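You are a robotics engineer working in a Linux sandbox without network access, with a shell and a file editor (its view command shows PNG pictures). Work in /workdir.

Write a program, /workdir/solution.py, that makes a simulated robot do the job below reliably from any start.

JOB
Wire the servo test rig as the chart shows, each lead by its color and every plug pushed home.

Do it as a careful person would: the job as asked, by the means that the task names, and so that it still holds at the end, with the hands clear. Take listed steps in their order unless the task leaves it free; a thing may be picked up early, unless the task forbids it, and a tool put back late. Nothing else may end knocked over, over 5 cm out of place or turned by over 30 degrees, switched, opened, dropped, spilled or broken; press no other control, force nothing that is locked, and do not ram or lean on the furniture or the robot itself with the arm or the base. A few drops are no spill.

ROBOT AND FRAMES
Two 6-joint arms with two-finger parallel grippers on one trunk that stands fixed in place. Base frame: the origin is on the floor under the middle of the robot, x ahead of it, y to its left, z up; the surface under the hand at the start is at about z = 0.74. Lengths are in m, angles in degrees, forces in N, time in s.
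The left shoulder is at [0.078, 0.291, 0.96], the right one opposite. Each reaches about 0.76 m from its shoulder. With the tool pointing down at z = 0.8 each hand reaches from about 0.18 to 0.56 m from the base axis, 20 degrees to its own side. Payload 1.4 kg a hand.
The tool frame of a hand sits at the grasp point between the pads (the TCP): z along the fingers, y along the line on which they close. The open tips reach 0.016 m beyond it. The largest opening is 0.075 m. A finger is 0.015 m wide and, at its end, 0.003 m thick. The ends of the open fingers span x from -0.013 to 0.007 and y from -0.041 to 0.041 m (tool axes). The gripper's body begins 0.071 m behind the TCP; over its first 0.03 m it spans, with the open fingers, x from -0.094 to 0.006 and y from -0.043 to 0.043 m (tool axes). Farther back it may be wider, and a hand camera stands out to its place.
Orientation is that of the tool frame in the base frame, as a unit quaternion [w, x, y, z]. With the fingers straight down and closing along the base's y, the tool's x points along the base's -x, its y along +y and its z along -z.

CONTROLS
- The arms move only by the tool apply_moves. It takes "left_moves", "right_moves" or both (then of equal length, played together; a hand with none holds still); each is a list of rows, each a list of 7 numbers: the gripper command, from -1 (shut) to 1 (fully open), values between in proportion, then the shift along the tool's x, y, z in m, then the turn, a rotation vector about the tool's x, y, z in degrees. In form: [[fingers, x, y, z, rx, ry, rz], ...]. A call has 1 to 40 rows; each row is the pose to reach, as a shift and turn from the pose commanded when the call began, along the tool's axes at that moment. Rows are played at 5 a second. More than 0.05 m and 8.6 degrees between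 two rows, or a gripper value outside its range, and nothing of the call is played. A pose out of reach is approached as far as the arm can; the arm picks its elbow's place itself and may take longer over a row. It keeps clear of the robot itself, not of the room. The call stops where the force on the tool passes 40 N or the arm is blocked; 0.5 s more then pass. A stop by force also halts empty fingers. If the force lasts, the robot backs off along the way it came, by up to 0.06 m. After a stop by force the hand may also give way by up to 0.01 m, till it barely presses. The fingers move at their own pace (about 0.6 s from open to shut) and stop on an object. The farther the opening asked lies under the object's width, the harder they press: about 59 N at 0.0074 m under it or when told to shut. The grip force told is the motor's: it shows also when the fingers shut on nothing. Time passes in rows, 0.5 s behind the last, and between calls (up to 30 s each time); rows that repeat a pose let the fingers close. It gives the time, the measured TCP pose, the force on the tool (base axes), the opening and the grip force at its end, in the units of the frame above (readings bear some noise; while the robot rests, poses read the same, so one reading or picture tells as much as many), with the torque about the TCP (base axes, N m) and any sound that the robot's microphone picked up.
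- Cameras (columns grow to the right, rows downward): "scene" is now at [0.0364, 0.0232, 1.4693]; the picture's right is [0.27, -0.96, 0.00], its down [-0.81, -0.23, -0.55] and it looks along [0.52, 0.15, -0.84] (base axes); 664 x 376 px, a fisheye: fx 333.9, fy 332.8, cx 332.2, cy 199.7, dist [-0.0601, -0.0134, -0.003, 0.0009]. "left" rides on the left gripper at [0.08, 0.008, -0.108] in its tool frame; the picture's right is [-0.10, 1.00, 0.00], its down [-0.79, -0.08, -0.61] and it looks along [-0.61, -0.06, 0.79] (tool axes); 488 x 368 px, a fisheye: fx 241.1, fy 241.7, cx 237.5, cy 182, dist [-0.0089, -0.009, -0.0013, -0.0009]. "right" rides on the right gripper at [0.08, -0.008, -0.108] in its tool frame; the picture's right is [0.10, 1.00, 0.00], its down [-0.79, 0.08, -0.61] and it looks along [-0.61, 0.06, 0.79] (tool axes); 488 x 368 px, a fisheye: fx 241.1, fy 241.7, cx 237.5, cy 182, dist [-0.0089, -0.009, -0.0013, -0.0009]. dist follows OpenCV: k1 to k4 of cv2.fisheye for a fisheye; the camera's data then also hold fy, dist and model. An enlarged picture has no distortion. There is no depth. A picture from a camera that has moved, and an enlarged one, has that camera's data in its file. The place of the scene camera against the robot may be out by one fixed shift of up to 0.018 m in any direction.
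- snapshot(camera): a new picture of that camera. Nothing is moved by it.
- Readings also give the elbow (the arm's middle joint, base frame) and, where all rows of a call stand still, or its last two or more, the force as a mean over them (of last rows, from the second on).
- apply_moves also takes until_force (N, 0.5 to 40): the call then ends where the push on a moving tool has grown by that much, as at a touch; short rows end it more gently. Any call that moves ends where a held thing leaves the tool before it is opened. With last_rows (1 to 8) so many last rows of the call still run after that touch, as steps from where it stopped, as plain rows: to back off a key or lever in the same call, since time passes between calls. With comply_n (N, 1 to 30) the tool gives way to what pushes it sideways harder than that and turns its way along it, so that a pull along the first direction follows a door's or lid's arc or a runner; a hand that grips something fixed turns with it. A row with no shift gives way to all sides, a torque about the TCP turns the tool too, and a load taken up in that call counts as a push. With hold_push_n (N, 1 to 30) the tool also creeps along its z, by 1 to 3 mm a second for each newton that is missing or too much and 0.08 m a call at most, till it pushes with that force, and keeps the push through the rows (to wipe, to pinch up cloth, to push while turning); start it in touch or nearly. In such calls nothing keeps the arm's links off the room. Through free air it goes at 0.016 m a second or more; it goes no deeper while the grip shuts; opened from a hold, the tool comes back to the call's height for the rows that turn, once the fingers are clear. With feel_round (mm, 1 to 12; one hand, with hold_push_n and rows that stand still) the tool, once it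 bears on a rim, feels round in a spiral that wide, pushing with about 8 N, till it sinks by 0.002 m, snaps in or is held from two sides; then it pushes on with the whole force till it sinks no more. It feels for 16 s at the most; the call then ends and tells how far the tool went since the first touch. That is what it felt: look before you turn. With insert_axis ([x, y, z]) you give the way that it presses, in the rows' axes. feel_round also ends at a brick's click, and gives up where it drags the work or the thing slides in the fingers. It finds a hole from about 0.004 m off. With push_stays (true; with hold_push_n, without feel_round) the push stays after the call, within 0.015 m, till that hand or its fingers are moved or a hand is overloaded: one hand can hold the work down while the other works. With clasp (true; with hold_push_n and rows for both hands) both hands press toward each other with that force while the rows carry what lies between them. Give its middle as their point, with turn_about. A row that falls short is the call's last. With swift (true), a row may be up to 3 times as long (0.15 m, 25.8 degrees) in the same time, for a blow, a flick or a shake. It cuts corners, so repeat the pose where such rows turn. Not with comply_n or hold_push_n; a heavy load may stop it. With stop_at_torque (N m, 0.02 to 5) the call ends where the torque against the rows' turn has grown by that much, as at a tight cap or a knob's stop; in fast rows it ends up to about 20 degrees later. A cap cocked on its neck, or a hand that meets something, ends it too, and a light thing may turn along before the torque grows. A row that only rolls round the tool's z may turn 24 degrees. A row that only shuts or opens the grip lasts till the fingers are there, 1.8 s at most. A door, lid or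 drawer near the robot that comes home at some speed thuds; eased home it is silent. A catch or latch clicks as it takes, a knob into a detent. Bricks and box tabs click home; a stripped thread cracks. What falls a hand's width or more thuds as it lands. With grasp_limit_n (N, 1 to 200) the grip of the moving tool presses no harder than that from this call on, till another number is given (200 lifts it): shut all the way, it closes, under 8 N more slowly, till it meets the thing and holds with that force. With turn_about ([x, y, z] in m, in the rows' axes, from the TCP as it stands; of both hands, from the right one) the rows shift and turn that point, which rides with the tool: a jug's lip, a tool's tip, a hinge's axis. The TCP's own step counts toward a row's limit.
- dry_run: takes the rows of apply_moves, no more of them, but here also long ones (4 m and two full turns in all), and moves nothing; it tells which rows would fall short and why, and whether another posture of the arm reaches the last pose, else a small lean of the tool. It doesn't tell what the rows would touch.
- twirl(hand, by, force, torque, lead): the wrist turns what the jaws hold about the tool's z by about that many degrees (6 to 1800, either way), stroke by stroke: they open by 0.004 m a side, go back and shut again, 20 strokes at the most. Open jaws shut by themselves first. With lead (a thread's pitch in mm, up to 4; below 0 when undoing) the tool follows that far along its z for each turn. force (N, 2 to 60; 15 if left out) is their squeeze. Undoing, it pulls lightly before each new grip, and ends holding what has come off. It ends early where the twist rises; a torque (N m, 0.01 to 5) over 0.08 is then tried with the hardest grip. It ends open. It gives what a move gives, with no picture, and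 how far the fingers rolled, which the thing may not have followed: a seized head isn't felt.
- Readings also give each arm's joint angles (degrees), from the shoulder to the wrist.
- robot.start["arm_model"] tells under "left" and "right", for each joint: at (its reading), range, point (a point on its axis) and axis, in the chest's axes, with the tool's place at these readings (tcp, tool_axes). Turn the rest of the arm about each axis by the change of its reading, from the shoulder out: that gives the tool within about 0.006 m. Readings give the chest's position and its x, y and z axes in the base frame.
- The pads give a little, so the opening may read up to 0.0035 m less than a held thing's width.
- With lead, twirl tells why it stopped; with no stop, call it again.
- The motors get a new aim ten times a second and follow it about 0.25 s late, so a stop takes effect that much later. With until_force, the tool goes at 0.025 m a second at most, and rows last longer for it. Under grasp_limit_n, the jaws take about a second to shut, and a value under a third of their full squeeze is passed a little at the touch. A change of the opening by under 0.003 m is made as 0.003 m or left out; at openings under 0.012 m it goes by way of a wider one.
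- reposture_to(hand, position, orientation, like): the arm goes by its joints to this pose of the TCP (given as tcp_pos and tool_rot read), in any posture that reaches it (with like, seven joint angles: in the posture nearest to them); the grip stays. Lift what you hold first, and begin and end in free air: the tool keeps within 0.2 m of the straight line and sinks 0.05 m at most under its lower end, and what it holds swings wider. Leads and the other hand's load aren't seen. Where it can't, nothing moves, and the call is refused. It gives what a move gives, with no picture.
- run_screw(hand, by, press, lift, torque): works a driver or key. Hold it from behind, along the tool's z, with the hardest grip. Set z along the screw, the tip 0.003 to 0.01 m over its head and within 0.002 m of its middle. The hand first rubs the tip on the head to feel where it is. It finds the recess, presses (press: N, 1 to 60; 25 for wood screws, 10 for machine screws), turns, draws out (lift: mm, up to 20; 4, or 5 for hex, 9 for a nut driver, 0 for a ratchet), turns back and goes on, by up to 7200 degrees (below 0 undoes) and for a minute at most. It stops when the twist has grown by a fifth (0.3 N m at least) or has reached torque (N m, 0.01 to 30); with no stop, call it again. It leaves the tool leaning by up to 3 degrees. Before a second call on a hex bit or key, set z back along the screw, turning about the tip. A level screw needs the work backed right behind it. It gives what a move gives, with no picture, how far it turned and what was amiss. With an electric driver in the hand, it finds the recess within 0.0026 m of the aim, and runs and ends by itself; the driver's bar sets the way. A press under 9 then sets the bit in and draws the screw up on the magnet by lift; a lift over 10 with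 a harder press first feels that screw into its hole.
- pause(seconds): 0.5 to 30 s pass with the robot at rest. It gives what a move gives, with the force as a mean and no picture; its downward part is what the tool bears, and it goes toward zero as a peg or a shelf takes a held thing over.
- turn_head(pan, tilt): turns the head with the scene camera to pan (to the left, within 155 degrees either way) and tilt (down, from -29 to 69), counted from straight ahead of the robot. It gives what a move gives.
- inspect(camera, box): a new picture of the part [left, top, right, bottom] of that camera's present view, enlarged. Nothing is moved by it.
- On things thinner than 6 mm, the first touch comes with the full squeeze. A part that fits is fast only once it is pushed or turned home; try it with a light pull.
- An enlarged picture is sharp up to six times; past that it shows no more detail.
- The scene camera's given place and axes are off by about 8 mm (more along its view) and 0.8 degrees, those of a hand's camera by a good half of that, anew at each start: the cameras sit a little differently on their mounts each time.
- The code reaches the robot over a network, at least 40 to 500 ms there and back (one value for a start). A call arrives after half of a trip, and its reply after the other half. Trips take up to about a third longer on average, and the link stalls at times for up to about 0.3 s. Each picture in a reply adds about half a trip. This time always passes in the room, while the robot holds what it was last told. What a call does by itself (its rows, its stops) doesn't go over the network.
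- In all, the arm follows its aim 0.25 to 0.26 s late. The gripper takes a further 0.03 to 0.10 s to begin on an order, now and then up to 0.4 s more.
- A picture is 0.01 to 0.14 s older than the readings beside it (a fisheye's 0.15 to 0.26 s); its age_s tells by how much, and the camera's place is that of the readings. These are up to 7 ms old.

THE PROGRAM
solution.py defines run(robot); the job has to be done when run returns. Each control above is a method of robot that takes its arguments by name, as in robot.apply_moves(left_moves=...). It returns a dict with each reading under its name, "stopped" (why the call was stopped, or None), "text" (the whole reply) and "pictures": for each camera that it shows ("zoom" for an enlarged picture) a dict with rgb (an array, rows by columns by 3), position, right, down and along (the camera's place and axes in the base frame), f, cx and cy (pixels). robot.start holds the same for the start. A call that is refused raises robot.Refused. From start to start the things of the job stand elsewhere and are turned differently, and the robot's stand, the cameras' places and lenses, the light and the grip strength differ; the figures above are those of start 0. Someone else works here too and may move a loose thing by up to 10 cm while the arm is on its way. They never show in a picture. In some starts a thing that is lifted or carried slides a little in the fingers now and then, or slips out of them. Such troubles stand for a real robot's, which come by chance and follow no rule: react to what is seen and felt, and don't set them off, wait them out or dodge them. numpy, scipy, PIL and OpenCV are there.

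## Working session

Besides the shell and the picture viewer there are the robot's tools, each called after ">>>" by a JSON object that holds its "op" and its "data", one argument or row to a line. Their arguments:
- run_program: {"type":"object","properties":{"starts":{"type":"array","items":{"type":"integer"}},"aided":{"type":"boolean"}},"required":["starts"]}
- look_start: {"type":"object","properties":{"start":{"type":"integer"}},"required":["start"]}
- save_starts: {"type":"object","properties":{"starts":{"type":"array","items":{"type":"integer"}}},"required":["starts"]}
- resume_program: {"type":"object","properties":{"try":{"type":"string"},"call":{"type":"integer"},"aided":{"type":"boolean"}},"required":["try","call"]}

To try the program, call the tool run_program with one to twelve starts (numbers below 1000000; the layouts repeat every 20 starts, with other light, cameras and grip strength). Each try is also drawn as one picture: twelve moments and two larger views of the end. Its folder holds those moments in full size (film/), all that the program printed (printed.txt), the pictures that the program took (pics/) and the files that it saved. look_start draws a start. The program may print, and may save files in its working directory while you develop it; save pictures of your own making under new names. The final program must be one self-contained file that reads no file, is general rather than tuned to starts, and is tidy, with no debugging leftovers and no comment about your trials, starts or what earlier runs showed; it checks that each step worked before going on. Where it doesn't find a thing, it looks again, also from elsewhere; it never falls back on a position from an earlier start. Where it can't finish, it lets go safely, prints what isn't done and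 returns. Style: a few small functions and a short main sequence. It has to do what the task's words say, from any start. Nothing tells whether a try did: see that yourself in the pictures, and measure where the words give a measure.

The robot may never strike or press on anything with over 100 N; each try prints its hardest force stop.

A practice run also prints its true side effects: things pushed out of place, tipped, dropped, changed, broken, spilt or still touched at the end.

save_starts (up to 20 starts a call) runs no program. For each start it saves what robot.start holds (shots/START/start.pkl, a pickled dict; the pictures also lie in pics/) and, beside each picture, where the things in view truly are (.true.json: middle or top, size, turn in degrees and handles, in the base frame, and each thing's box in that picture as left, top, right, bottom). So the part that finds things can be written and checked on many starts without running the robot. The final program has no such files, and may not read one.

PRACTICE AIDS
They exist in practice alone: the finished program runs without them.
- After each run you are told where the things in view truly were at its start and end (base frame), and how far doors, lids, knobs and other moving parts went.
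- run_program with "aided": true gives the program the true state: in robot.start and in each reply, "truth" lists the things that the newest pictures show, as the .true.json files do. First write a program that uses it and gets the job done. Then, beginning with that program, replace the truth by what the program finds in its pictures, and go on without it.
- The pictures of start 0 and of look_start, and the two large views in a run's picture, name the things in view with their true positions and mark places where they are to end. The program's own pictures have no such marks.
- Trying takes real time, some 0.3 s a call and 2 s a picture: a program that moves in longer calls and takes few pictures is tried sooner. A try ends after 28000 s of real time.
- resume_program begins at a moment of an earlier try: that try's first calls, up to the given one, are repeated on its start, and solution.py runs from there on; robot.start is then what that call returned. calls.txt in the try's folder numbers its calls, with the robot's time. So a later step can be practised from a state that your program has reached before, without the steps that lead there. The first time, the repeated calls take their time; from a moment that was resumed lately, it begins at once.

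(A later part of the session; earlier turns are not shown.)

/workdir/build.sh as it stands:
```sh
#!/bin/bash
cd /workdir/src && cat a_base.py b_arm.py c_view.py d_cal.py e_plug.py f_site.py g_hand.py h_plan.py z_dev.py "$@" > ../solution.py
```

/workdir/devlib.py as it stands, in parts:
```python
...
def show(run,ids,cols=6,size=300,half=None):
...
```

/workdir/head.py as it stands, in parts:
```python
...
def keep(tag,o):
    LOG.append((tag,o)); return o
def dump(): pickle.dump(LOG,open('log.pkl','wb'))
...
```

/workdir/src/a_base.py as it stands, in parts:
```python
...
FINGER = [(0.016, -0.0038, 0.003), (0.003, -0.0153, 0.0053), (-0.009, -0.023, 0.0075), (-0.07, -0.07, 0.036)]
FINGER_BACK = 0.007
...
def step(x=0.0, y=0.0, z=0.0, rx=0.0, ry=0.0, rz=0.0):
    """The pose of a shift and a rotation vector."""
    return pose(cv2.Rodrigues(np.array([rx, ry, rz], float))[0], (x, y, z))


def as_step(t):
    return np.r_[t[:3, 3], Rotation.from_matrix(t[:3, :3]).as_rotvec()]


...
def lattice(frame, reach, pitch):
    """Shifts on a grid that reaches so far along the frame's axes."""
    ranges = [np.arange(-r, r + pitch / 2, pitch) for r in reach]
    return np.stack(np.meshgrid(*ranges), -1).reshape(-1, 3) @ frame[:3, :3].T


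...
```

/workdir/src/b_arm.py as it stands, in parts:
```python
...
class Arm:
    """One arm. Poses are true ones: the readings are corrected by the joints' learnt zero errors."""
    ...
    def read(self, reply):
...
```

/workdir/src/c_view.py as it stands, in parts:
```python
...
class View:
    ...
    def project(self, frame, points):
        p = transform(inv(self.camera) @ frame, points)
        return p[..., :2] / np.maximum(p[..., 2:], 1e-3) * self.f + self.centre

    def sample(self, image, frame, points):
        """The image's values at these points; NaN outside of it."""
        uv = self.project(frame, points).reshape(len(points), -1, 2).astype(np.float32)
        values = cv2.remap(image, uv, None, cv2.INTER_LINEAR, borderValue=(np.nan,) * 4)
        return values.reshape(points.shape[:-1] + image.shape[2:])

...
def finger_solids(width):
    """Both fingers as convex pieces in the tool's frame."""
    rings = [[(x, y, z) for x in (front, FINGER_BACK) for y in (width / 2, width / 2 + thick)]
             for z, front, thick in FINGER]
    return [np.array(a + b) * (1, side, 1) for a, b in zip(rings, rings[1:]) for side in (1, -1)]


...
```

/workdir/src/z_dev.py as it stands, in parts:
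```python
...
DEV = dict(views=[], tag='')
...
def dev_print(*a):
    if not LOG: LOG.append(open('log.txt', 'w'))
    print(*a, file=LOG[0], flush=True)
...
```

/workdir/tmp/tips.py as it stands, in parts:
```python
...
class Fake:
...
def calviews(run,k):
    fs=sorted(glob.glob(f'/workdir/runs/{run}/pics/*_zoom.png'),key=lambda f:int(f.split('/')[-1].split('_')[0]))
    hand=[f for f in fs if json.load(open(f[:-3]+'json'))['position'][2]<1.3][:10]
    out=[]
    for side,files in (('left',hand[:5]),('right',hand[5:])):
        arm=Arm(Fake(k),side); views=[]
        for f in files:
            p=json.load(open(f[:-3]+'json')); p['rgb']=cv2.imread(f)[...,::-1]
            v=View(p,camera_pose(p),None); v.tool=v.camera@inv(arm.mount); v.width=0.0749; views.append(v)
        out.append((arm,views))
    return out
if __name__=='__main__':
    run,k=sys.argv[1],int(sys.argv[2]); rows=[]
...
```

View /workdir/tmp/a.png

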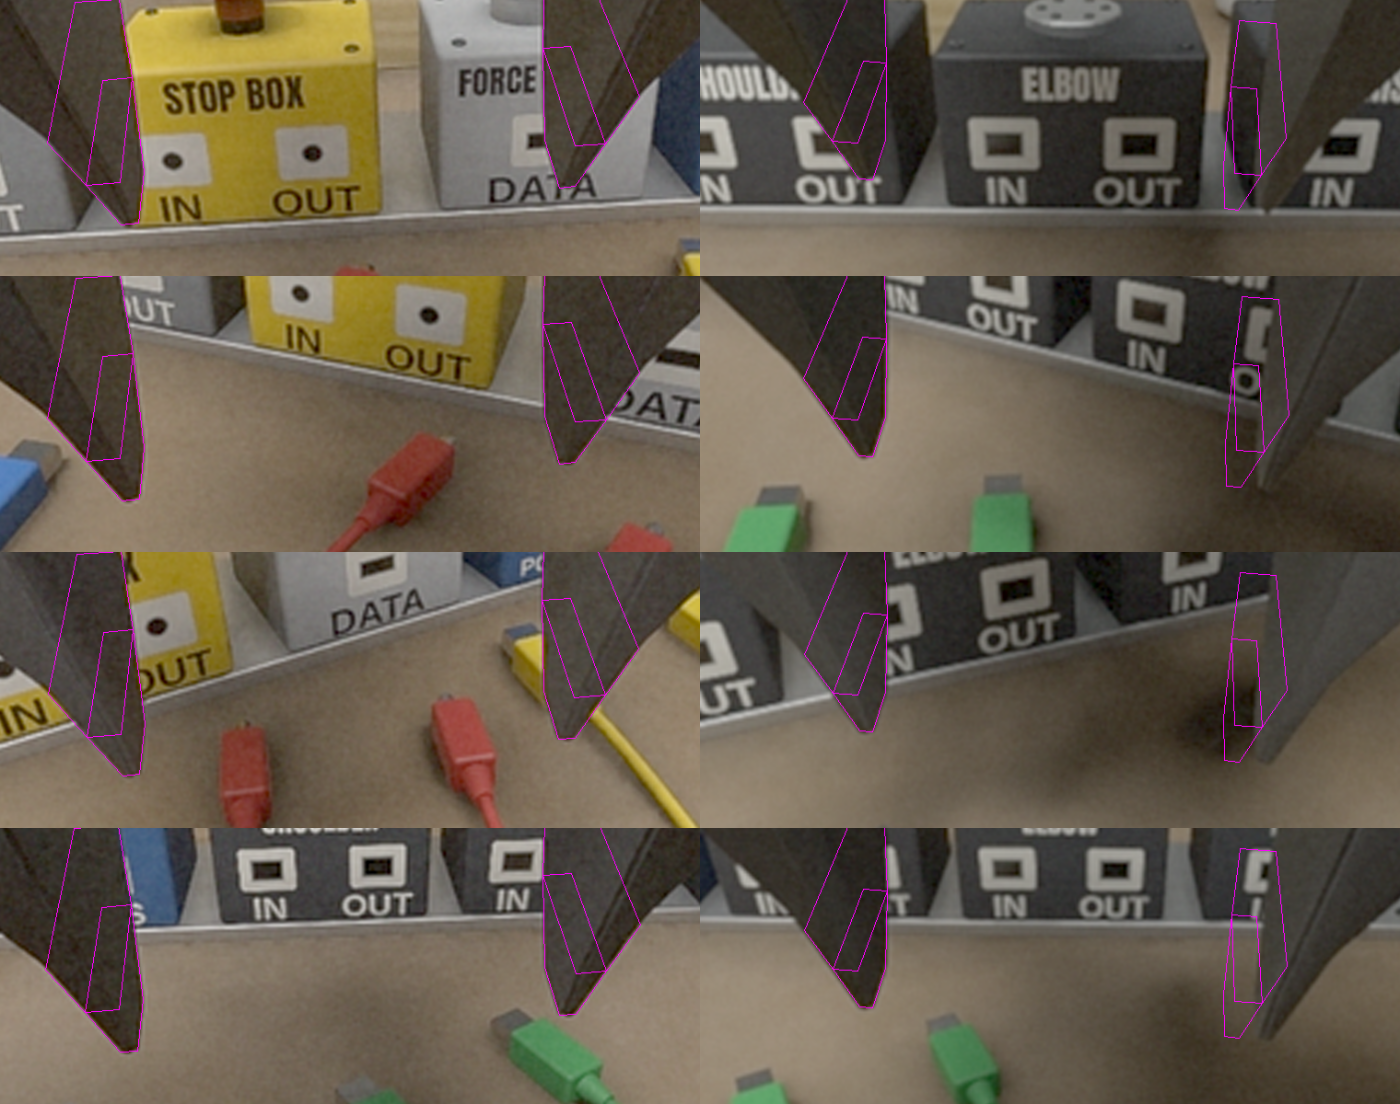

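```bash
cd /workdir && grep -h 'mount shift' runs/0{27,28,29,30}_*/log.txt | awk '{$1="";$2="";print}' | paste - - | head -50
```

```text
  [1.8 1.3 2.2] 0.47727704	  [ 1.7 -3. -1.4] 0.28963938
  [-5. 1.8 0.2] 0.31238273	  [ 3.7 1. -4.7] 0.2709917
  [-2.1 4.2 3.2] 0.40961257	  [ 5.2 -3.2 5.6] 0.3753148
  [-2.1 -1.8 -2.2] 0.43616423	  [-3.8 5.7 9.7] 0.3578848
  [ 6.7 -0.5 -3.9] 0.26949605	  [-0.5 3.3 2.3] 0.32331717
  [ 7.2 1. -1. ] 0.3616694	  [-5. -3.2 10.8] 0.29703084
  [-0.7 -4.5 0.1] 0.34213328	  [ 4.8 3.7 -0.4] 0.2694627
  [-2.1 -0.2 6.6] 0.3262934	  [-2. 2. 3.3] 0.2650936
  [ 1.8 -3.7 -5.1] 0.3868538	  [-7.2 4.8 3.9] 0.39444974
  [ 7. 1.3 -5.6] 0.33292782	  [-7.8 2.8 10.8] 0.25369024
  [ 4.7 2.5 -1. ] 0.39420524	  [-0.8 1.2 1.5] 0.33586827
  [-4.5 4.8 -1. ] 0.39813867	  [11.7 3.2 1. ] 0.29378736
  [ 5.1 4.3 -4.4] 0.40064415	  [ 0. -3. 10.2] 0.2846441
  [-3.7 -1.8 5.1] 0.35130402	  [-1.3 -2.2 -1. ] 0.27990502
  [0.4 4.3 1.4] 0.39176953	  [ 0. -2.3 3. ] 0.33027938
  [ 1.7 1. -1.2] 0.33251926	  [-4.2 0.8 6.4] 0.36066142
  [ 4. 3.5 -1.3] 0.35951856	  [0.5 4.5 5.5] 0.38879213
  [ 3.2 3.8 -12.9] 0.30916396	  [-1.2 1.9 3. ] 0.21238045
  [ 9. 2.5 -2.6] 0.29382947	  [ 3.8 -3.8 1.3] 0.25875846
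  [ 8.2 3.8 -2.3] 0.38200286	  [ 0.8 2.8 -3.7] 0.29867518
  [-3.5 -2.2 5.9] 0.34344542	  [-2.2 3. -0.1] 0.26666588
  [ 2.5 2.3 -1.6] 0.36185908	  [ 1.5 0.2 -5.2] 0.26725587
  [ 6.5 2.3 -3.6] 0.2881522	  [ 0. -0.7 -0.5] 0.25629905
  [-5.1 -2.7 13.3] 0.33167258	  [ 4. 2.7 -3. ] 0.26432714
  [-3.3 6.5 -0.3] 0.39383373	  [5. 0.2 2. ] 0.27049395
  [-2.1 -0.3 0.2] 0.4032538	  [-0.8 -3. 6.7] 0.34967697
  [4.2 1. 2.1] 0.2541659	  [-0.3 2.2 6.3] 0.3779879
  [ 2. -2.8 2. ] 0.41626456	  [-4. -3. 5.9] 0.3860093
  [-2.2 -1.5 9.1] 0.34769717	  [ 5.2 -1.4 -0.9] 0.31023312
  [ 4.5 -2.7 0. ] 0.40343007	  [2.5 2. 6.9] 0.28658015
  [ 5.9 -3.5 0.1] 0.34251714	  [-1. 0. -2.8] 0.36981615
  [-3.8 0.2 4.5] 0.32105345	  [-3.2 2.7 3.5] 0.31755707
  [0.5 0.2 4.7] 0.4551811	  [-2.7 6.3 9.4] 0.27292892
  [ 4.9 -9. -8.4] 0.41463542	  [-3. 4. 7.2] 0.3220495
  [-2.1 -2.2 -6.2] 0.3579997	  [-8.5 -4. 10.5] 0.26527122
  [-0.3 -2.2 2.3] 0.37862968	  [ 1.9 -2.3 -0.5] 0.26749167
  [-2.5 -2.8 4.2] 0.38490176	  [-6. -4.8 4.7] 0.29812616
  [-4.5 -1.3 1.3] 0.42946592	  [-3.6 -2. 2.8] 0.26729578
  [2.7 0.3 2. ] 0.32311583	  [-1.7 -0.3 3.8] 0.2596335
  [-1.1 -1.7 0.8] 0.36423764	  [ 4.5 -2. -3.3] 0.31070724
  [-0.5 0.2 6.9] 0.36250505	  [ 1.2 -1.2 4.1] 0.3488966
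  [-0.2 -0.5 5.9] 0.3706971	  [2.8 0.7 7.3] 0.25710928
  [ 4.2 0. -4.2] 0.31834808	  [-1.5 -1.7 1.5] 0.3331897
  [ 3. -0.9 3.4] 0.40367123	  [-0.5 0.3 0.8] 0.32803464
```

```bash
cd /workdir && ls runs | wc -l; ls -d runs/*/pics | wc -l; ls runs/*/views.pkl | wc -l; ls shots | tr '\n' ' '; df -h /workdir | tail -1; cat src/d_cal.py | sed -n 26,55p; ./py - <<'EOF'
import sys; sys.path.insert(0,'/workdir/tmp')
from tips import *
for k in (0,1,2,111,103):
    for side in ('left','right'):
        a=Arm(Fake(k),side); print(k,side,as_step(a.mount)*[1000,1000,1000,57.3,57.3,57.3])
EOF
```

```text
131
131
111
0 1 10 103 11 111 12 13 14 15 16 17 18 19 2 3 4 5 6 7 8 9 /dev/vda        252G   16G   66G  19% /
    return rig, count


# ---------------------------------------------------------------- calibration

def find_fingertips(arm, views):
    """Correct the camera's place on the hand by where the ends of the two dark fingers show."""
    (z0, front0, thick0), (z1, front1, thick1) = FINGER[:2]
    corners = np.array([(FINGER_BACK, thick1, z1), (FINGER_BACK, thick0, z0), (FINGER_BACK, 0, z0),
                        (front0, 0, z0), (front1, 0, z1)]) + (0, views[0].width / 2, 0)
    rim, out = [], []
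    for side, k, share in product((1, -1), range(4), np.linspace(0.15, 0.85, 6)):
        a, b = corners[k:k + 2] * (1, side, 1)
        rim.append(a + share * (b - a))
        normal = side * np.cross(rim[-1] - arm.mount[:3, 3], b - a)
        out.append(normal / norm(normal))
    lights = [np.log(cv2.GaussianBlur(view.rgb[..., 0], (0, 0), 0.8) + 8) for view in views]
    shift = np.zeros(3)
    for reach, pitch, probe in ((0.02, 0.0015, 0.001), (0.003, 0.0005, 0.0005), (0.001, 0.0002, 0.0003)):
        shifts = shift + lattice(np.eye(4), (reach,) * 3, pitch)
        pairs = np.r_[rim + probe * np.array(out), rim - probe * np.array(out)] - shifts[:, None]
        contrast = np.mean([np.subtract(*np.split(view.sample(light, view.tool, pairs), 2, axis=1)).clip(-0.2, 0.6)
                            for view, light in zip(views, lights)], axis=0)
        shift = shifts[np.nan_to_num(contrast).mean(1).argmax()]
    dev_print('   mount shift', shift * 1000, np.nanmax(contrast.mean(1)))  # DEV
    arm.mount = step(*shift) @ arm.mount


def learn_errors(arms, sightings, rig):
    """The joints' zero errors and the rig's pose that explain all sightings of the rig."""
0 left [  81.25    7.59 -106.18  -28.6   -31.43   91.82]
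0 right [  79.55   -7.13 -108.34  -30.64  -27.88   81.13]
1 left [  78.87    8.08 -106.85  -28.54  -31.44   91.81]
1 right [  80.09   -8.68 -108.13  -30.66  -27.75   81.01]
2 left [  79.77    7.31 -107.01  -28.44  -31.36   91.63]
2 right [  80.75   -7.25 -108.37  -30.61  -27.76   80.97]
111 left [  80.82    7.55 -106.78  -28.39  -31.47   91.74]
111 right [  79.45   -7.1  -108.24  -30.56  -27.64   81.15]
103 left [  81.09    8.29 -106.63  -28.38  -31.44   91.7 ]
103 right [  79.     -7.   -108.61  -30.51  -27.74   81.13]
```

```bash
cd /workdir && cat > tmp/tips2.py <<'EOF'
import sys; sys.path.insert(0,'/workdir/tmp')
from tips import *
import re,os
def fit(arm,views,mode):
    (z0, front0, thick0), (z1, front1, thick1) = FINGER[:2]
    corners = np.array([(FINGER_BACK, thick1, z1), (FINGER_BACK, thick0, z0), (FINGER_BACK, 0, z0),
                        (front0, 0, z0), (front1, 0, z1)]) + (0, views[0].width / 2, 0)
    rim, out = [], []
    for side, k, share in product((1, -1), range(4), np.linspace(0.15, 0.85, 6)):
        a, b = corners[k:k + 2] * (1, side, 1)
        rim.append(a + share * (b - a))
        normal = side * np.cross(rim[-1] - arm.mount[:3, 3], b - a)
        out.append(normal / norm(normal))
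    lights = [np.log(cv2.GaussianBlur(view.rgb, (0, 0), 0.8) + 8) for view in views]
    shift = np.zeros(3)
    for reach, pitch, probe in ((0.02, 0.0015, 0.001), (0.003, 0.0005, 0.0005), (0.001, 0.0002, 0.0003)):
        shifts = shift + lattice(np.eye(4), (reach,) * 3, pitch)
        pairs = np.r_[rim + probe * np.array(out), rim - probe * np.array(out)] - shifts[:, None]
        d = np.nan_to_num([np.subtract(*np.split(view.sample(light, view.tool, pairs), 2, axis=1)) for view, light in zip(views, lights)])
        sc = mode(d)
        shift = shifts[sc.argmax()]
    return shift, sc.max()
def per_finger(c): return c.mean(0).reshape(c.shape[1],2,-1).mean(2)
MODES=dict(
 old=lambda d: d[...,0].clip(-0.2,0.6).mean((0,2)),
 mag=lambda d: np.tanh(norm(d,axis=3)/0.4).mean((0,2)),
 warm=lambda d: (2*d[...,0]-1.5*d[...,2]).clip(-0.2,0.4).mean((0,2)),
 both=lambda d: (np.tanh(norm(d,axis=3)/0.4)+np.tanh((d[...,0]-d[...,2])/0.15)).mean((0,2)),
 magmin=lambda d: per_finger(np.tanh(norm(d,axis=3)/0.4)).prod(1),
)
if __name__=='__main__':
    res={}
    runs=[r for r in sorted(os.listdir('/workdir/runs')) if int(r[:3])>=int(sys.argv[1]) and int(r[:3])<=int(sys.argv[2])]
    for run in runs:
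        try: cal=calviews(run,0)
        except Exception as e: print(run,e); continue
        for arm,views in cal:
            if len(views)<5 or any(abs(v.f-268)>25 for v in views): print(run,'skip'); continue
            r={m:fit(arm,views,f) for m,f in MODES.items()}
            res[run,arm.side]=r
            print(run,arm.side[0],r['old'][0]*1000,'%.2f'%r['old'][1],' | '.join('%s %.1f (%.2f)'%(m,norm(r[m][0]-r['old'][0])*1000,r[m][1]) for m in MODES if m!='old'),flush=True)
    pickle.dump(res,open(f'/workdir/tmp/tips_{sys.argv[1]}.pkl','wb'))
EOF
(OMP_NUM_THREADS=1 timeout 560 ./py tmp/tips2.py 31 31 > tmp/t31.txt &  OMP_NUM_THREADS=1 timeout 560 ./py tmp/tips2.py 30 30 > tmp/t30.txt; wait); cat tmp/t31.txt tmp/t30.txt
```

```text
031_start101 l [-6.5  0.2  4.2] 0.40 mag 0.3 (0.93) | warm 1.4 (0.11) | both 1.8 (0.67) | magmin 0.3 (0.87)
031_start101 r [3.  1.3 6. ] 0.31 mag 0.3 (0.85) | warm 0.9 (0.11) | both 1.3 (0.70) | magmin 0.2 (0.72)
031_start103 l [ 4.7  0.5 -3. ] 0.44 mag 0.2 (0.93) | warm 1.1 (0.15) | both 0.8 (0.78) | magmin 0.2 (0.86)
031_start103 r [ 4.2 -6.5  9.3] 0.33 mag 0.2 (0.83) | warm 0.9 (0.14) | both 1.8 (0.75) | magmin 0.2 (0.68)
031_start104 l [-5.3  3.   2.8] 0.37 mag 0.3 (0.91) | warm 1.0 (0.12) | both 2.5 (0.72) | magmin 0.3 (0.82)
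031_start104 r [8.1 3.9 1.5] 0.21 mag 1.5 (0.75) | warm 2.1 (0.08) | both 2.3 (0.63) | magmin 1.3 (0.54)
031_start105 l [-0.7 -1.8 -4.8] 0.42 mag 0.0 (0.93) | warm 2.2 (0.14) | both 1.0 (0.78) | magmin 0.0 (0.86)
031_start105 r [ 3.8 -4.5  8.6] 0.35 mag 0.4 (0.83) | warm 0.4 (0.09) | both 1.7 (0.59) | magmin 0.4 (0.67)
031_start106 l [-2.5  4.3 -3. ] 0.35 mag 0.0 (0.89) | warm 1.7 (0.11) | both 0.9 (0.67) | magmin 0.0 (0.79)
031_start106 r [ 2.5 -5.7  4.5] 0.24 mag 0.6 (0.75) | warm 2.6 (0.06) | both 1.9 (0.48) | magmin 0.9 (0.56)
031_start107 l [-0.5  3.  -1.6] 0.34 mag 0.2 (0.88) | warm 0.8 (0.12) | both 1.9 (0.68) | magmin 0.2 (0.77)
031_start107 r [ 4.7  5.7 -1.8] 0.30 mag 0.7 (0.82) | warm 2.4 (0.08) | both 2.3 (0.61) | magmin 0.7 (0.67)
031_start110 l [-1.8 -0.3  3.1] 0.37 mag 0.1 (0.91) | warm 2.0 (0.13) | both 1.8 (0.73) | magmin 0.1 (0.83)
031_start110 r [ 0.7  3.7 -0.5] 0.39 mag 0.4 (0.90) | warm 1.3 (0.12) | both 2.3 (0.71) | magmin 0.4 (0.81)
031_start111 l [-5.  -3.2  7.4] 0.41 mag 0.4 (0.88) | warm 1.7 (0.12) | both 1.0 (0.67) | magmin 0.4 (0.78)
031_start111 r [12.4 -8.7 -6.9] 0.22 mag 13.8 (0.75) | warm 12.0 (0.07) | both 12.5 (0.61) | magmin 13.5 (0.54)
031_start114 l [ 0.3  1.2 -5.3] 0.45 mag 0.5 (0.95) | warm 0.9 (0.18) | both 2.1 (0.86) | magmin 0.5 (0.90)
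031_start114 r [-4.5 -5.5  4.2] 0.33 mag 0.3 (0.84) | warm 1.5 (0.10) | both 1.7 (0.59) | magmin 0.3 (0.69)
031_start115 l [10.   1.5 -5.5] 0.35 mag 0.3 (0.87) | warm 3.4 (0.07) | both 7.2 (0.50) | magmin 0.3 (0.75)
031_start115 r [ 4.  -4.5 -0.8] 0.29 mag 0.4 (0.83) | warm 3.7 (0.07) | both 22.3 (0.48) | magmin 0.4 (0.68)
031_start116 l [ 5.3  5.7 -2.8] 0.43 mag 0.2 (0.92) | warm 0.5 (0.11) | both 12.8 (0.70) | magmin 0.2 (0.85)
031_start116 r [-2.7 -0.7 10.7] 0.23 mag 0.7 (0.71) | warm 2.6 (0.07) | both 2.1 (0.51) | magmin 1.0 (0.49)
031_start117 l [-7.7  0.8  2.6] 0.43 mag 0.4 (0.94) | warm 1.3 (0.13) | both 2.3 (0.71) | magmin 0.4 (0.89)
031_start117 r [-1.   0.2  3.7] 0.27 mag 0.9 (0.74) | warm 0.8 (0.12) | both 2.1 (0.76) | magmin 0.9 (0.51)
030_start80 l [-2.2 -0.3  5.2] 0.46 mag 0.2 (0.94) | warm 0.2 (0.13) | both 0.6 (0.71) | magmin 0.2 (0.88)
030_start80 r [-1.3  5.3  9.3] 0.27 mag 0.1 (0.78) | warm 1.0 (0.09) | both 1.4 (0.60) | magmin 0.1 (0.61)
030_start82 l [ 2.4 -8.7 -8.4] 0.41 mag 0.3 (0.92) | warm 1.9 (0.16) | both 1.1 (0.82) | magmin 0.3 (0.85)
030_start82 r [-1.8  2.8  7.6] 0.32 mag 0.0 (0.83) | warm 1.1 (0.11) | both 2.0 (0.66) | magmin 0.0 (0.69)
030_start84 l [-3.  -2.8 -6.5] 0.35 mag 0.2 (0.90) | warm 1.3 (0.11) | both 1.9 (0.67) | magmin 0.2 (0.81)
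030_start84 r [-7.5 -4.  10.7] 0.27 mag 1.1 (0.73) | warm 3.7 (0.09) | both 1.1 (0.64) | magmin 1.0 (0.51)
030_start86 l [-1.3 -2.7  2. ] 0.38 mag 0.2 (0.90) | warm 0.4 (0.12) | both 1.7 (0.71) | magmin 0.2 (0.80)
030_start86 r [ 2.3 -2.2 -0.4] 0.27 mag 0.4 (0.78) | warm 2.2 (0.08) | both 1.6 (0.57) | magmin 0.4 (0.60)
030_start88 l [-3.3 -4.   3.8] 0.39 mag 0.2 (0.90) | warm 1.0 (0.13) | both 2.1 (0.74) | magmin 0.2 (0.82)
030_start88 r [-5.  -4.8  5.4] 0.30 mag 0.4 (0.80) | warm 1.5 (0.14) | both 1.3 (0.78) | magmin 0.3 (0.62)
030_start89 l [-4.8  0.   1.6] 0.43 mag 0.0 (0.94) | warm 1.3 (0.15) | both 1.3 (0.77) | magmin 0.0 (0.87)
030_start89 r [-4.5 -2.5  2.9] 0.27 mag 1.2 (0.77) | warm 1.4 (0.11) | both 0.9 (0.68) | magmin 1.2 (0.56)
030_start92 l [0.3 0.  2.1] 0.32 mag 0.1 (0.85) | warm 1.7 (0.09) | both 7.9 (0.62) | magmin 0.1 (0.73)
030_start92 r [-0.1 -1.   4.2] 0.26 mag 1.5 (0.73) | warm 1.1 (0.11) | both 0.8 (0.68) | magmin 1.7 (0.51)
030_start93 l [-2.5 -2.7  0.4] 0.36 mag 0.3 (0.89) | warm 0.9 (0.16) | both 1.3 (0.82) | magmin 0.3 (0.78)
030_start93 r [ 5.5 -1.8 -3.1] 0.31 mag 0.9 (0.85) | warm 1.3 (0.13) | both 2.0 (0.74) | magmin 0.9 (0.71)
030_start94 l [-1.7  1.3  7.1] 0.37 mag 0.4 (0.91) | warm 0.7 (0.15) | both 1.8 (0.79) | magmin 0.4 (0.82)
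030_start94 r [ 0.8 -2.2  4.2] 0.35 mag 0.1 (0.84) | warm 2.7 (0.09) | both 0.7 (0.56) | magmin 0.1 (0.69)
030_start97 l [0.3 0.2 5.4] 0.36 mag 0.2 (0.90) | warm 2.7 (0.14) | both 2.1 (0.76) | magmin 0.2 (0.81)
030_start97 r [2.8 0.5 7.9] 0.26 mag 1.3 (0.72) | warm 1.8 (0.12) | both 2.0 (0.74) | magmin 1.3 (0.48)
030_start98 l [ 3.5  0.3 -4.3] 0.32 mag 0.2 (0.86) | warm 1.0 (0.08) | both 1.0 (0.57) | magmin 0.2 (0.74)
030_start98 r [-2.  -1.7  2.5] 0.34 mag 0.1 (0.86) | warm 3.4 (0.09) | both 1.2 (0.62) | magmin 0.1 (0.73)
030_start99 l [ 2.3 -1.7  3.1] 0.40 mag 0.1 (0.93) | warm 1.8 (0.12) | both 15.5 (0.68) | magmin 0.1 (0.86)
030_start99 r [0.2 0.5 1.5] 0.33 mag 0.5 (0.84) | warm 1.5 (0.14) | both 1.6 (0.77) | magmin 0.5 (0.69)
```

```bash
cd /workdir && cat > tmp/tips3.py <<'EOF'
import sys; sys.path.insert(0,'/workdir/tmp')
from tips2 import *
rows=[]
for run in sys.argv[1:]:
    arm,views=calviews(run,0)[1]
    sh={m:fit(arm,views,MODES[m])[0] for m in ('old','mag')}
    row=[]
    for v in views[1:4]:
        s=7; im=cv2.resize((255*(v.rgb/255)**0.5).astype(np.uint8),None,fx=s,fy=s,interpolation=cv2.INTER_CUBIC)
        for m,c in (('old',(255,0,255)),('mag',(0,255,0))):
            tool=v.camera@inv(step(*sh[m])@arm.mount)
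            for solid in finger_solids(v.width)[:2]:
                h=cv2.convexHull(((v.project(tool,solid)+0.5)*s-0.5).astype(np.int32)); cv2.polylines(im,[h],True,c,1)
        for side in (1,-1):
            c=((v.project(tool,[(0,side*0.039,0.01)])[0])*s).astype(int)
            row.append(im[c[1]-140:c[1]+140,c[0]-125:c[0]+125][::-1,::-1,::-1])
    rows.append(np.hstack(row))
cv2.imwrite('/workdir/tmp/a.png',np.vstack(rows))
EOF
./py tmp/tips3.py 031_start111 031_start104 030_start92 030_start97
cat > tmp/tips4.py <<'EOF'
import sys; sys.path.insert(0,'/workdir/tmp')
from tips2 import *
for run in [r for r in sorted(os.listdir('/workdir/runs')) if int(sys.argv[1])<=int(r[:3])<=int(sys.argv[2])]:
    try: cal=calviews(run,0)
    except Exception as e: print(run,e); continue
    out=[]
    for arm,views in cal:
        if len(views)<5 or any(abs(v.f-268)>25 for v in views): out.append('skip'); continue
        a,b=fit(arm,views,MODES['old']),fit(arm,views,MODES['mag'])
        out.append('%.1f (%.2f %.2f)'%(norm(a[0]-b[0])*1000,a[1],b[1]))
    print(run,*out,flush=True)
EOF
(OMP_NUM_THREADS=1 timeout 500 ./py tmp/tips4.py 15 25 > tmp/t31.txt &  OMP_NUM_THREADS=1 timeout 500 ./py tmp/tips4.py 26 29 > tmp/t30.txt; wait); cat tmp/t31.txt tmp/t30.txt | paste - - 
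```

```text
015_start1 skip skip	016_start1 skip skip
017_start1 skip skip	018_start0 0.2 (0.41 0.93) 0.3 (0.32 0.84)
018_start1 0.2 (0.44 0.93) 0.4 (0.32 0.86)	018_start2 0.3 (0.34 0.88) 0.9 (0.31 0.82)
018_start3 0.3 (0.33 0.86) 0.4 (0.34 0.85)	018_start4 0.3 (0.47 0.94) 1.3 (0.23 0.74)
018_start5 0.2 (0.36 0.91) 0.4 (0.36 0.87)	019_start2 skip skip
020_start0 skip skip	020_start1 skip skip
020_start2 skip skip	020_start3 skip skip
020_start4 skip skip	020_start5 skip skip
020_start6 skip skip	020_start7 skip skip
021_start10 0.3 (0.40 0.92) 0.4 (0.32 0.85)	021_start11 0.1 (0.51 0.97) 1.4 (0.23 0.75)
021_start12 0.0 (0.37 0.90) 1.5 (0.23 0.68)	021_start13 0.0 (0.41 0.92) 0.8 (0.40 0.90)
021_start8 0.3 (0.38 0.91) 1.8 (0.29 0.73)	021_start9 0.3 (0.42 0.94) 0.6 (0.32 0.83)
022_start0 0.1 (0.42 0.93) 0.7 (0.30 0.82)	022_start14 0.2 (0.36 0.91) 0.2 (0.33 0.80)
022_start5 0.2 (0.37 0.91) 0.2 (0.35 0.86)	023_start14 0.4 (0.35 0.89) 0.4 (0.32 0.80)
023_start15 0.1 (0.40 0.90) 0.4 (0.29 0.83)	023_start16 0.1 (0.35 0.87) 0.9 (0.29 0.79)
023_start17 0.2 (0.37 0.90) 0.6 (0.30 0.73)	023_start18 0.2 (0.44 0.94) 0.4 (0.32 0.90)
023_start19 0.2 (0.35 0.88) 0.3 (0.33 0.83)	023_start24 0.3 (0.34 0.86) 0.3 (0.28 0.82)
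023_start30 0.1 (0.31 0.85) 0.7 (0.31 0.83)	023_start31 0.4 (0.42 0.90) 0.2 (0.22 0.78)
023_start32 0.3 (0.33 0.86) 0.2 (0.26 0.76)	024_start10 0.1 (0.40 0.91) 0.5 (0.30 0.83)
024_start3 0.0 (0.33 0.86) 0.4 (0.34 0.85)	024_start5 0.2 (0.36 0.91) 0.4 (0.33 0.86)
024_start7 0.2 (0.40 0.92) 1.0 (0.23 0.76)	025_start7 skip skip
026_start20 0.0 (0.41 0.93) 1.5 (0.23 0.75)	026_start22 0.1 (0.39 0.91) 0.6 (0.30 0.81)
026_start26 0.1 (0.26 0.78) 1.1 (0.25 0.76)	026_start28 0.1 (0.30 0.87) 1.3 (0.26 0.73)
026_start33 0.2 (0.38 0.91) 0.1 (0.38 0.89)	026_start34 0.4 (0.41 0.92) 0.3 (0.36 0.84)
026_start37 0.2 (0.40 0.92) 0.0 (0.32 0.79)	026_start38 0.2 (0.29 0.83) 0.9 (0.30 0.82)
026_start39 0.2 (0.32 0.84) 0.8 (0.28 0.78)	026_start52 0.2 (0.36 0.88) 0.4 (0.29 0.77)
027_start21 0.3 (0.48 0.94) 0.1 (0.29 0.83)	027_start23 0.3 (0.31 0.84) 0.2 (0.27 0.79)
027_start25 0.2 (0.42 0.93) 0.3 (0.38 0.86)	027_start27 0.3 (0.44 0.94) 0.9 (0.36 0.83)
027_start29 0.2 (0.27 0.81) 0.7 (0.32 0.82)	027_start35 0.2 (0.36 0.89) 0.4 (0.29 0.83)
027_start36 0.2 (0.34 0.88) 1.3 (0.27 0.69)	027_start44 0.6 (0.33 0.86) 0.5 (0.26 0.79)
027_start50 0.2 (0.39 0.91) 0.0 (0.39 0.90)	027_start51 0.2 (0.33 0.88) 0.5 (0.25 0.78)
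028_start61 0.0 (0.39 0.89) 0.2 (0.34 0.88)	028_start63 0.1 (0.39 0.92) 0.2 (0.30 0.82)
028_start64 0.1 (0.40 0.91) 1.5 (0.28 0.80)	028_start65 0.2 (0.34 0.87) 0.5 (0.28 0.78)
028_start67 0.2 (0.39 0.91) 0.5 (0.33 0.86)	028_start69 0.3 (0.33 0.86) 0.5 (0.36 0.86)
028_start70 0.1 (0.36 0.91) 0.1 (0.39 0.89)	028_start71 0.3 (0.31 0.84) 1.3 (0.21 0.74)
028_start72 0.2 (0.29 0.81) 1.3 (0.26 0.79)	028_start74 0.2 (0.38 0.91) 0.1 (0.30 0.82)
028_start75 0.6 (0.34 0.89) 0.7 (0.27 0.83)	028_start76 0.2 (0.37 0.89) 0.5 (0.27 0.80)
029_start40 0.4 (0.29 0.83) 0.6 (0.26 0.79)	029_start42 0.3 (0.33 0.87) 0.5 (0.27 0.79)
029_start46 0.3 (0.39 0.89) 0.1 (0.27 0.77)	029_start48 0.2 (0.42 0.94) 0.7 (0.35 0.82)
029_start49 0.2 (0.25 0.80) 0.6 (0.38 0.86)	029_start53 0.2 (0.42 0.93) 0.8 (0.38 0.89)
029_start54 0.3 (0.35 0.89) 0.3 (0.31 0.81)	029_start57 0.0 (0.41 0.92) 1.6 (0.29 0.74)
029_start58 0.2 (0.34 0.87) 0.4 (0.37 0.89)	029_start59 0.3 (0.32 0.86) 1.1 (0.32 0.77)
```

View /workdir/tmp/a.png

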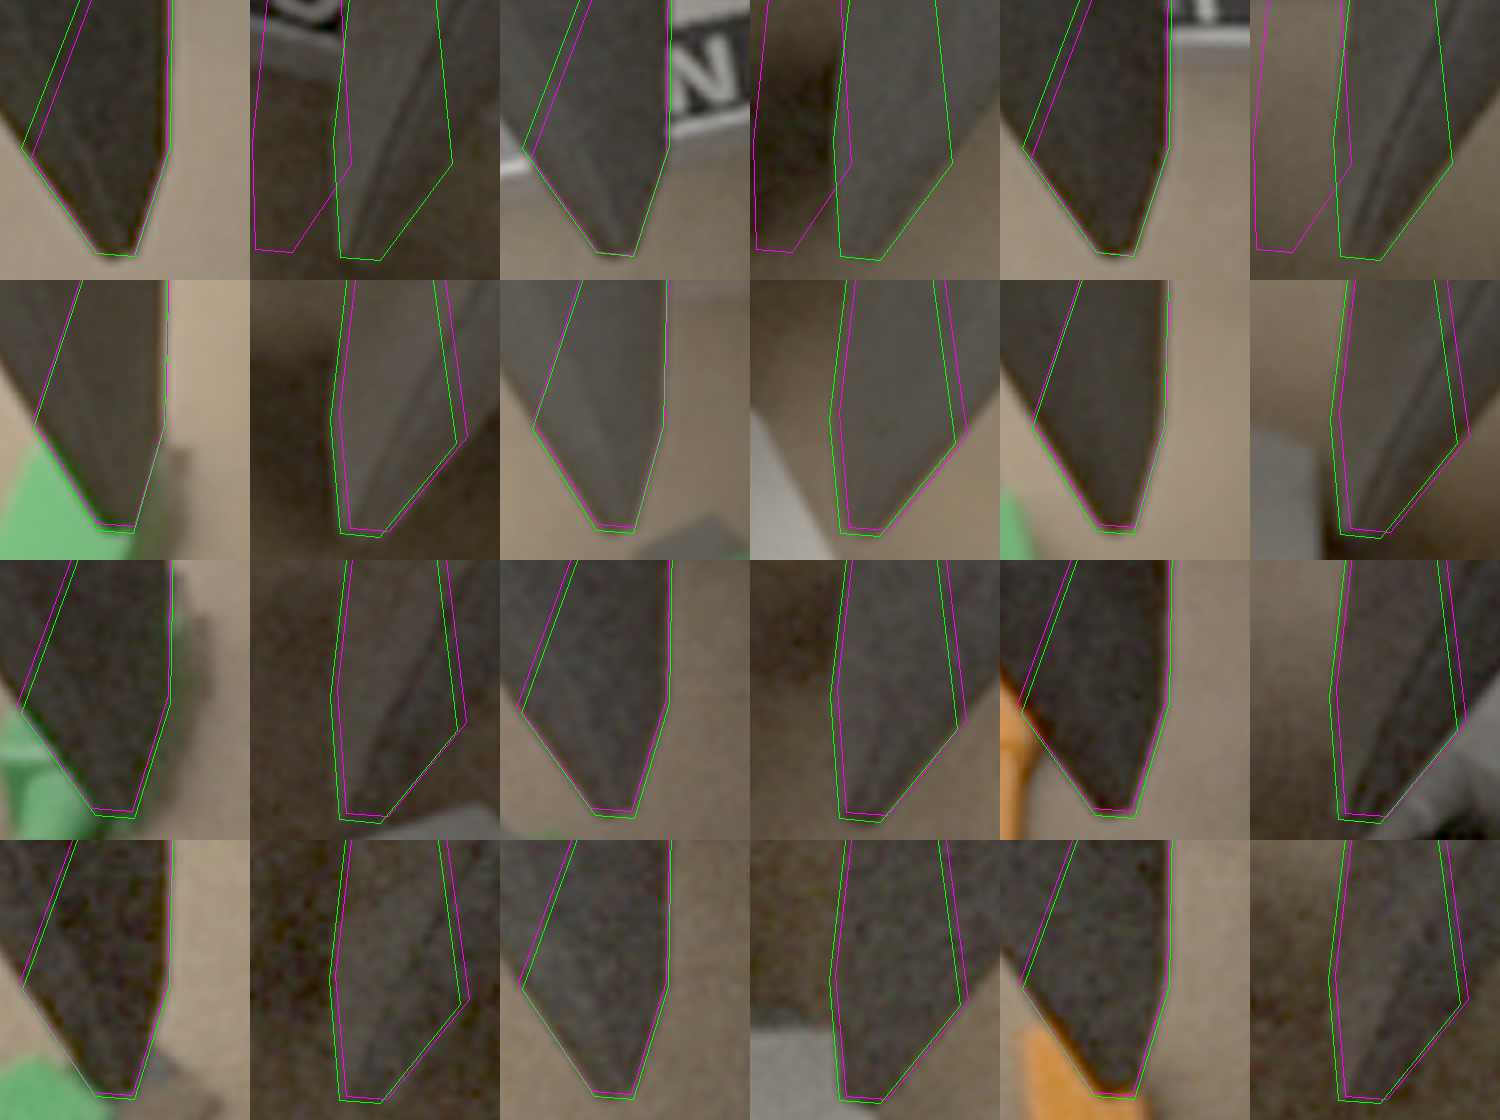

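```bash
cd /workdir && cat > tmp/tips5.py <<'EOF'
import sys; sys.path.insert(0,'/workdir/tmp')
from tips2 import *
shifts=lattice(np.eye(4),(0.02,)*3,0.0015)
for run in '031_start111 031_start104 031_start116 031_start117 030_start97 030_start92 030_start84 021_start12 027_start36 028_start71 021_start8 023_start17 026_start28 029_start57'.split():
    arm,views=calviews(run,0)[1]; keep=[]
    def spy(d):
        keep.append(d) if not keep else 0
        return MODES['mag'](d)
    best=fit(arm,views,spy)[0]; d=keep[0]; out=[]
    for m in ('old','mag','magmin'):
        sc=MODES[m](d); sc=np.sqrt(sc) if m=='magmin' else sc; off=norm(shifts-best,axis=1)
        out.append('%s %.2f/%.2f/%.2f argoff %.1f'%(m,sc[off<0.003].max(),sc[off>0.004].max(),sc[off>0.008].max(),off[sc.argmax()]*1000))
    print(run,' | '.join(out),flush=True)
EOF
./py tmp/tips5.py; cat runs/031_start103/printed.txt | tail -20; wc -l runs/031_start103/calls.txt; grep -n -i 'stop\|force' runs/031_start103/calls.txt | head
```

```text
031_start111 old 0.29/0.31/0.31 argoff 11.6 | mag 0.87/0.75/0.75 argoff 0.7 | magmin 0.87/0.73/0.73 argoff 0.7
031_start104 old 0.35/0.33/0.29 argoff 1.0 | mag 0.92/0.81/0.72 argoff 0.8 | magmin 0.92/0.80/0.67 argoff 0.8
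031_start116 old 0.34/0.30/0.29 argoff 0.8 | mag 0.89/0.75/0.72 argoff 0.7 | magmin 0.89/0.74/0.68 argoff 1.7
031_start117 old 0.39/0.36/0.30 argoff 1.5 | mag 0.87/0.76/0.70 argoff 0.7 | magmin 0.87/0.75/0.64 argoff 0.7
030_start97 old 0.39/0.36/0.31 argoff 2.1 | mag 0.85/0.79/0.73 argoff 1.0 | magmin 0.84/0.76/0.69 argoff 1.0
030_start92 old 0.41/0.37/0.29 argoff 1.6 | mag 0.88/0.79/0.73 argoff 1.6 | magmin 0.88/0.78/0.70 argoff 1.6
030_start84 old 0.35/0.32/0.31 argoff 2.1 | mag 0.88/0.77/0.72 argoff 0.9 | magmin 0.88/0.75/0.67 argoff 0.9
021_start12 old 0.38/0.35/0.28 argoff 1.7 | mag 0.87/0.77/0.74 argoff 0.4 | magmin 0.86/0.77/0.70 argoff 0.4
027_start36 old 0.33/0.31/0.29 argoff 1.4 | mag 0.87/0.78/0.78 argoff 0.5 | magmin 0.87/0.76/0.75 argoff 0.5
028_start71 old 0.31/0.30/0.26 argoff 0.9 | mag 0.85/0.72/0.72 argoff 0.8 | magmin 0.85/0.71/0.68 argoff 0.8
021_start8 old 0.45/0.41/0.32 argoff 1.6 | mag 0.91/0.83/0.70 argoff 0.9 | magmin 0.91/0.83/0.68 argoff 0.9
023_start17 old 0.41/0.36/0.29 argoff 0.9 | mag 0.84/0.73/0.65 argoff 0.8 | magmin 0.83/0.69/0.60 argoff 0.8
026_start28 old 0.42/0.40/0.31 argoff 3.3 | mag 0.90/0.81/0.73 argoff 0.5 | magmin 0.90/0.79/0.68 argoff 0.5
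029_start57 old 0.41/0.38/0.32 argoff 1.6 | mag 0.86/0.78/0.72 argoff 1.6 | magmin 0.85/0.76/0.66 argoff 1.6
All twelve plugs have snapped home and are seen in their sockets.
797 runs/031_start103/calls.txt
```

```bash
cd /workdir && cat ed.py && ./py - <<'EOF'
p='src/d_cal.py'; s=open(p).read()
old=s[s.index('    lights = [np.log(cv2.GaussianBlur(view.rgb[..., 0]'):s.index('    arm.mount = step(*shift) @ arm.mount')]
new='''    lights = [np.log(cv2.GaussianBlur(view.rgb, (0, 0), 0.8) + 8) for view in views]
    shift = np.zeros(3)
    for reach, pitch, probe in ((0.02, 0.0015, 0.001), (0.003, 0.0005, 0.0005), (0.001, 0.0002, 0.0003)):
        shifts = shift + lattice(np.eye(4), (reach,) * 3, pitch)
        pairs = np.r_[rim + probe * np.array(out), rim - probe * np.array(out)] - shifts[:, None]
        contrast = np.nan_to_num([np.subtract(*np.split(view.sample(light, view.tool, pairs), 2, axis=1))
                                  for view, light in zip(views, lights)])
        shift = shifts[np.tanh(norm(contrast, axis=3) / 0.4).mean((0, 2)).argmax()]
    dev_print('   mount shift', shift * 1000, np.tanh(norm(contrast, axis=3) / 0.4).mean((0, 2)).max())  # DEV
'''
s=s.replace(old,new).replace('"""Correct the camera\'s place on the hand by where the ends of the two dark fingers show."""','"""Correct the camera\'s place on the hand by the outline of both fingertips, lighter or darker than the ground."""')
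open(p,'w').write(s)
EOF
./build.sh && ./py tmp/tips.py 031_start111 111 && awk 'length>120' src/d_cal.py | grep -v DEV; for r in runs/031_*; do echo -n "$(basename $r) $(wc -l < $r/calls.txt) $(tail -1 $r/calls.txt | cut -d' ' -f2); "; done
```

```text
import os; os.chdir('/workdir')
def sub(path, old, new):
    path='src/'+path; s=open(path).read(); assert s.count(old)==1,(path,old[:50],s.count(old)); open(path,'w').write(s.replace(old,new))
def between(path, start, end, new):
    path='src/'+path; s=open(path).read(); i=s.index(start); j=s.index(end,i+1) if end else len(s); open(path,'w').write(s[:i]+new+s[j:])
left [-4.8 -3.   7.3]
right [ 5.  -4.5  3.7]
031_start101 828 1470.5; 031_start103 797 1426.8; 031_start104 832 1619.8; 031_start105 739 1433.4; 031_start106 1018 2000.2; 031_start107 802 1647.2; 031_start110 764 1344.5; 031_start111 2451 5799.9; 031_start114 771 1414.7; 031_start115 760 1733.6; 031_start116 776 1404.0; 031_start117 876 1922.7; 
```

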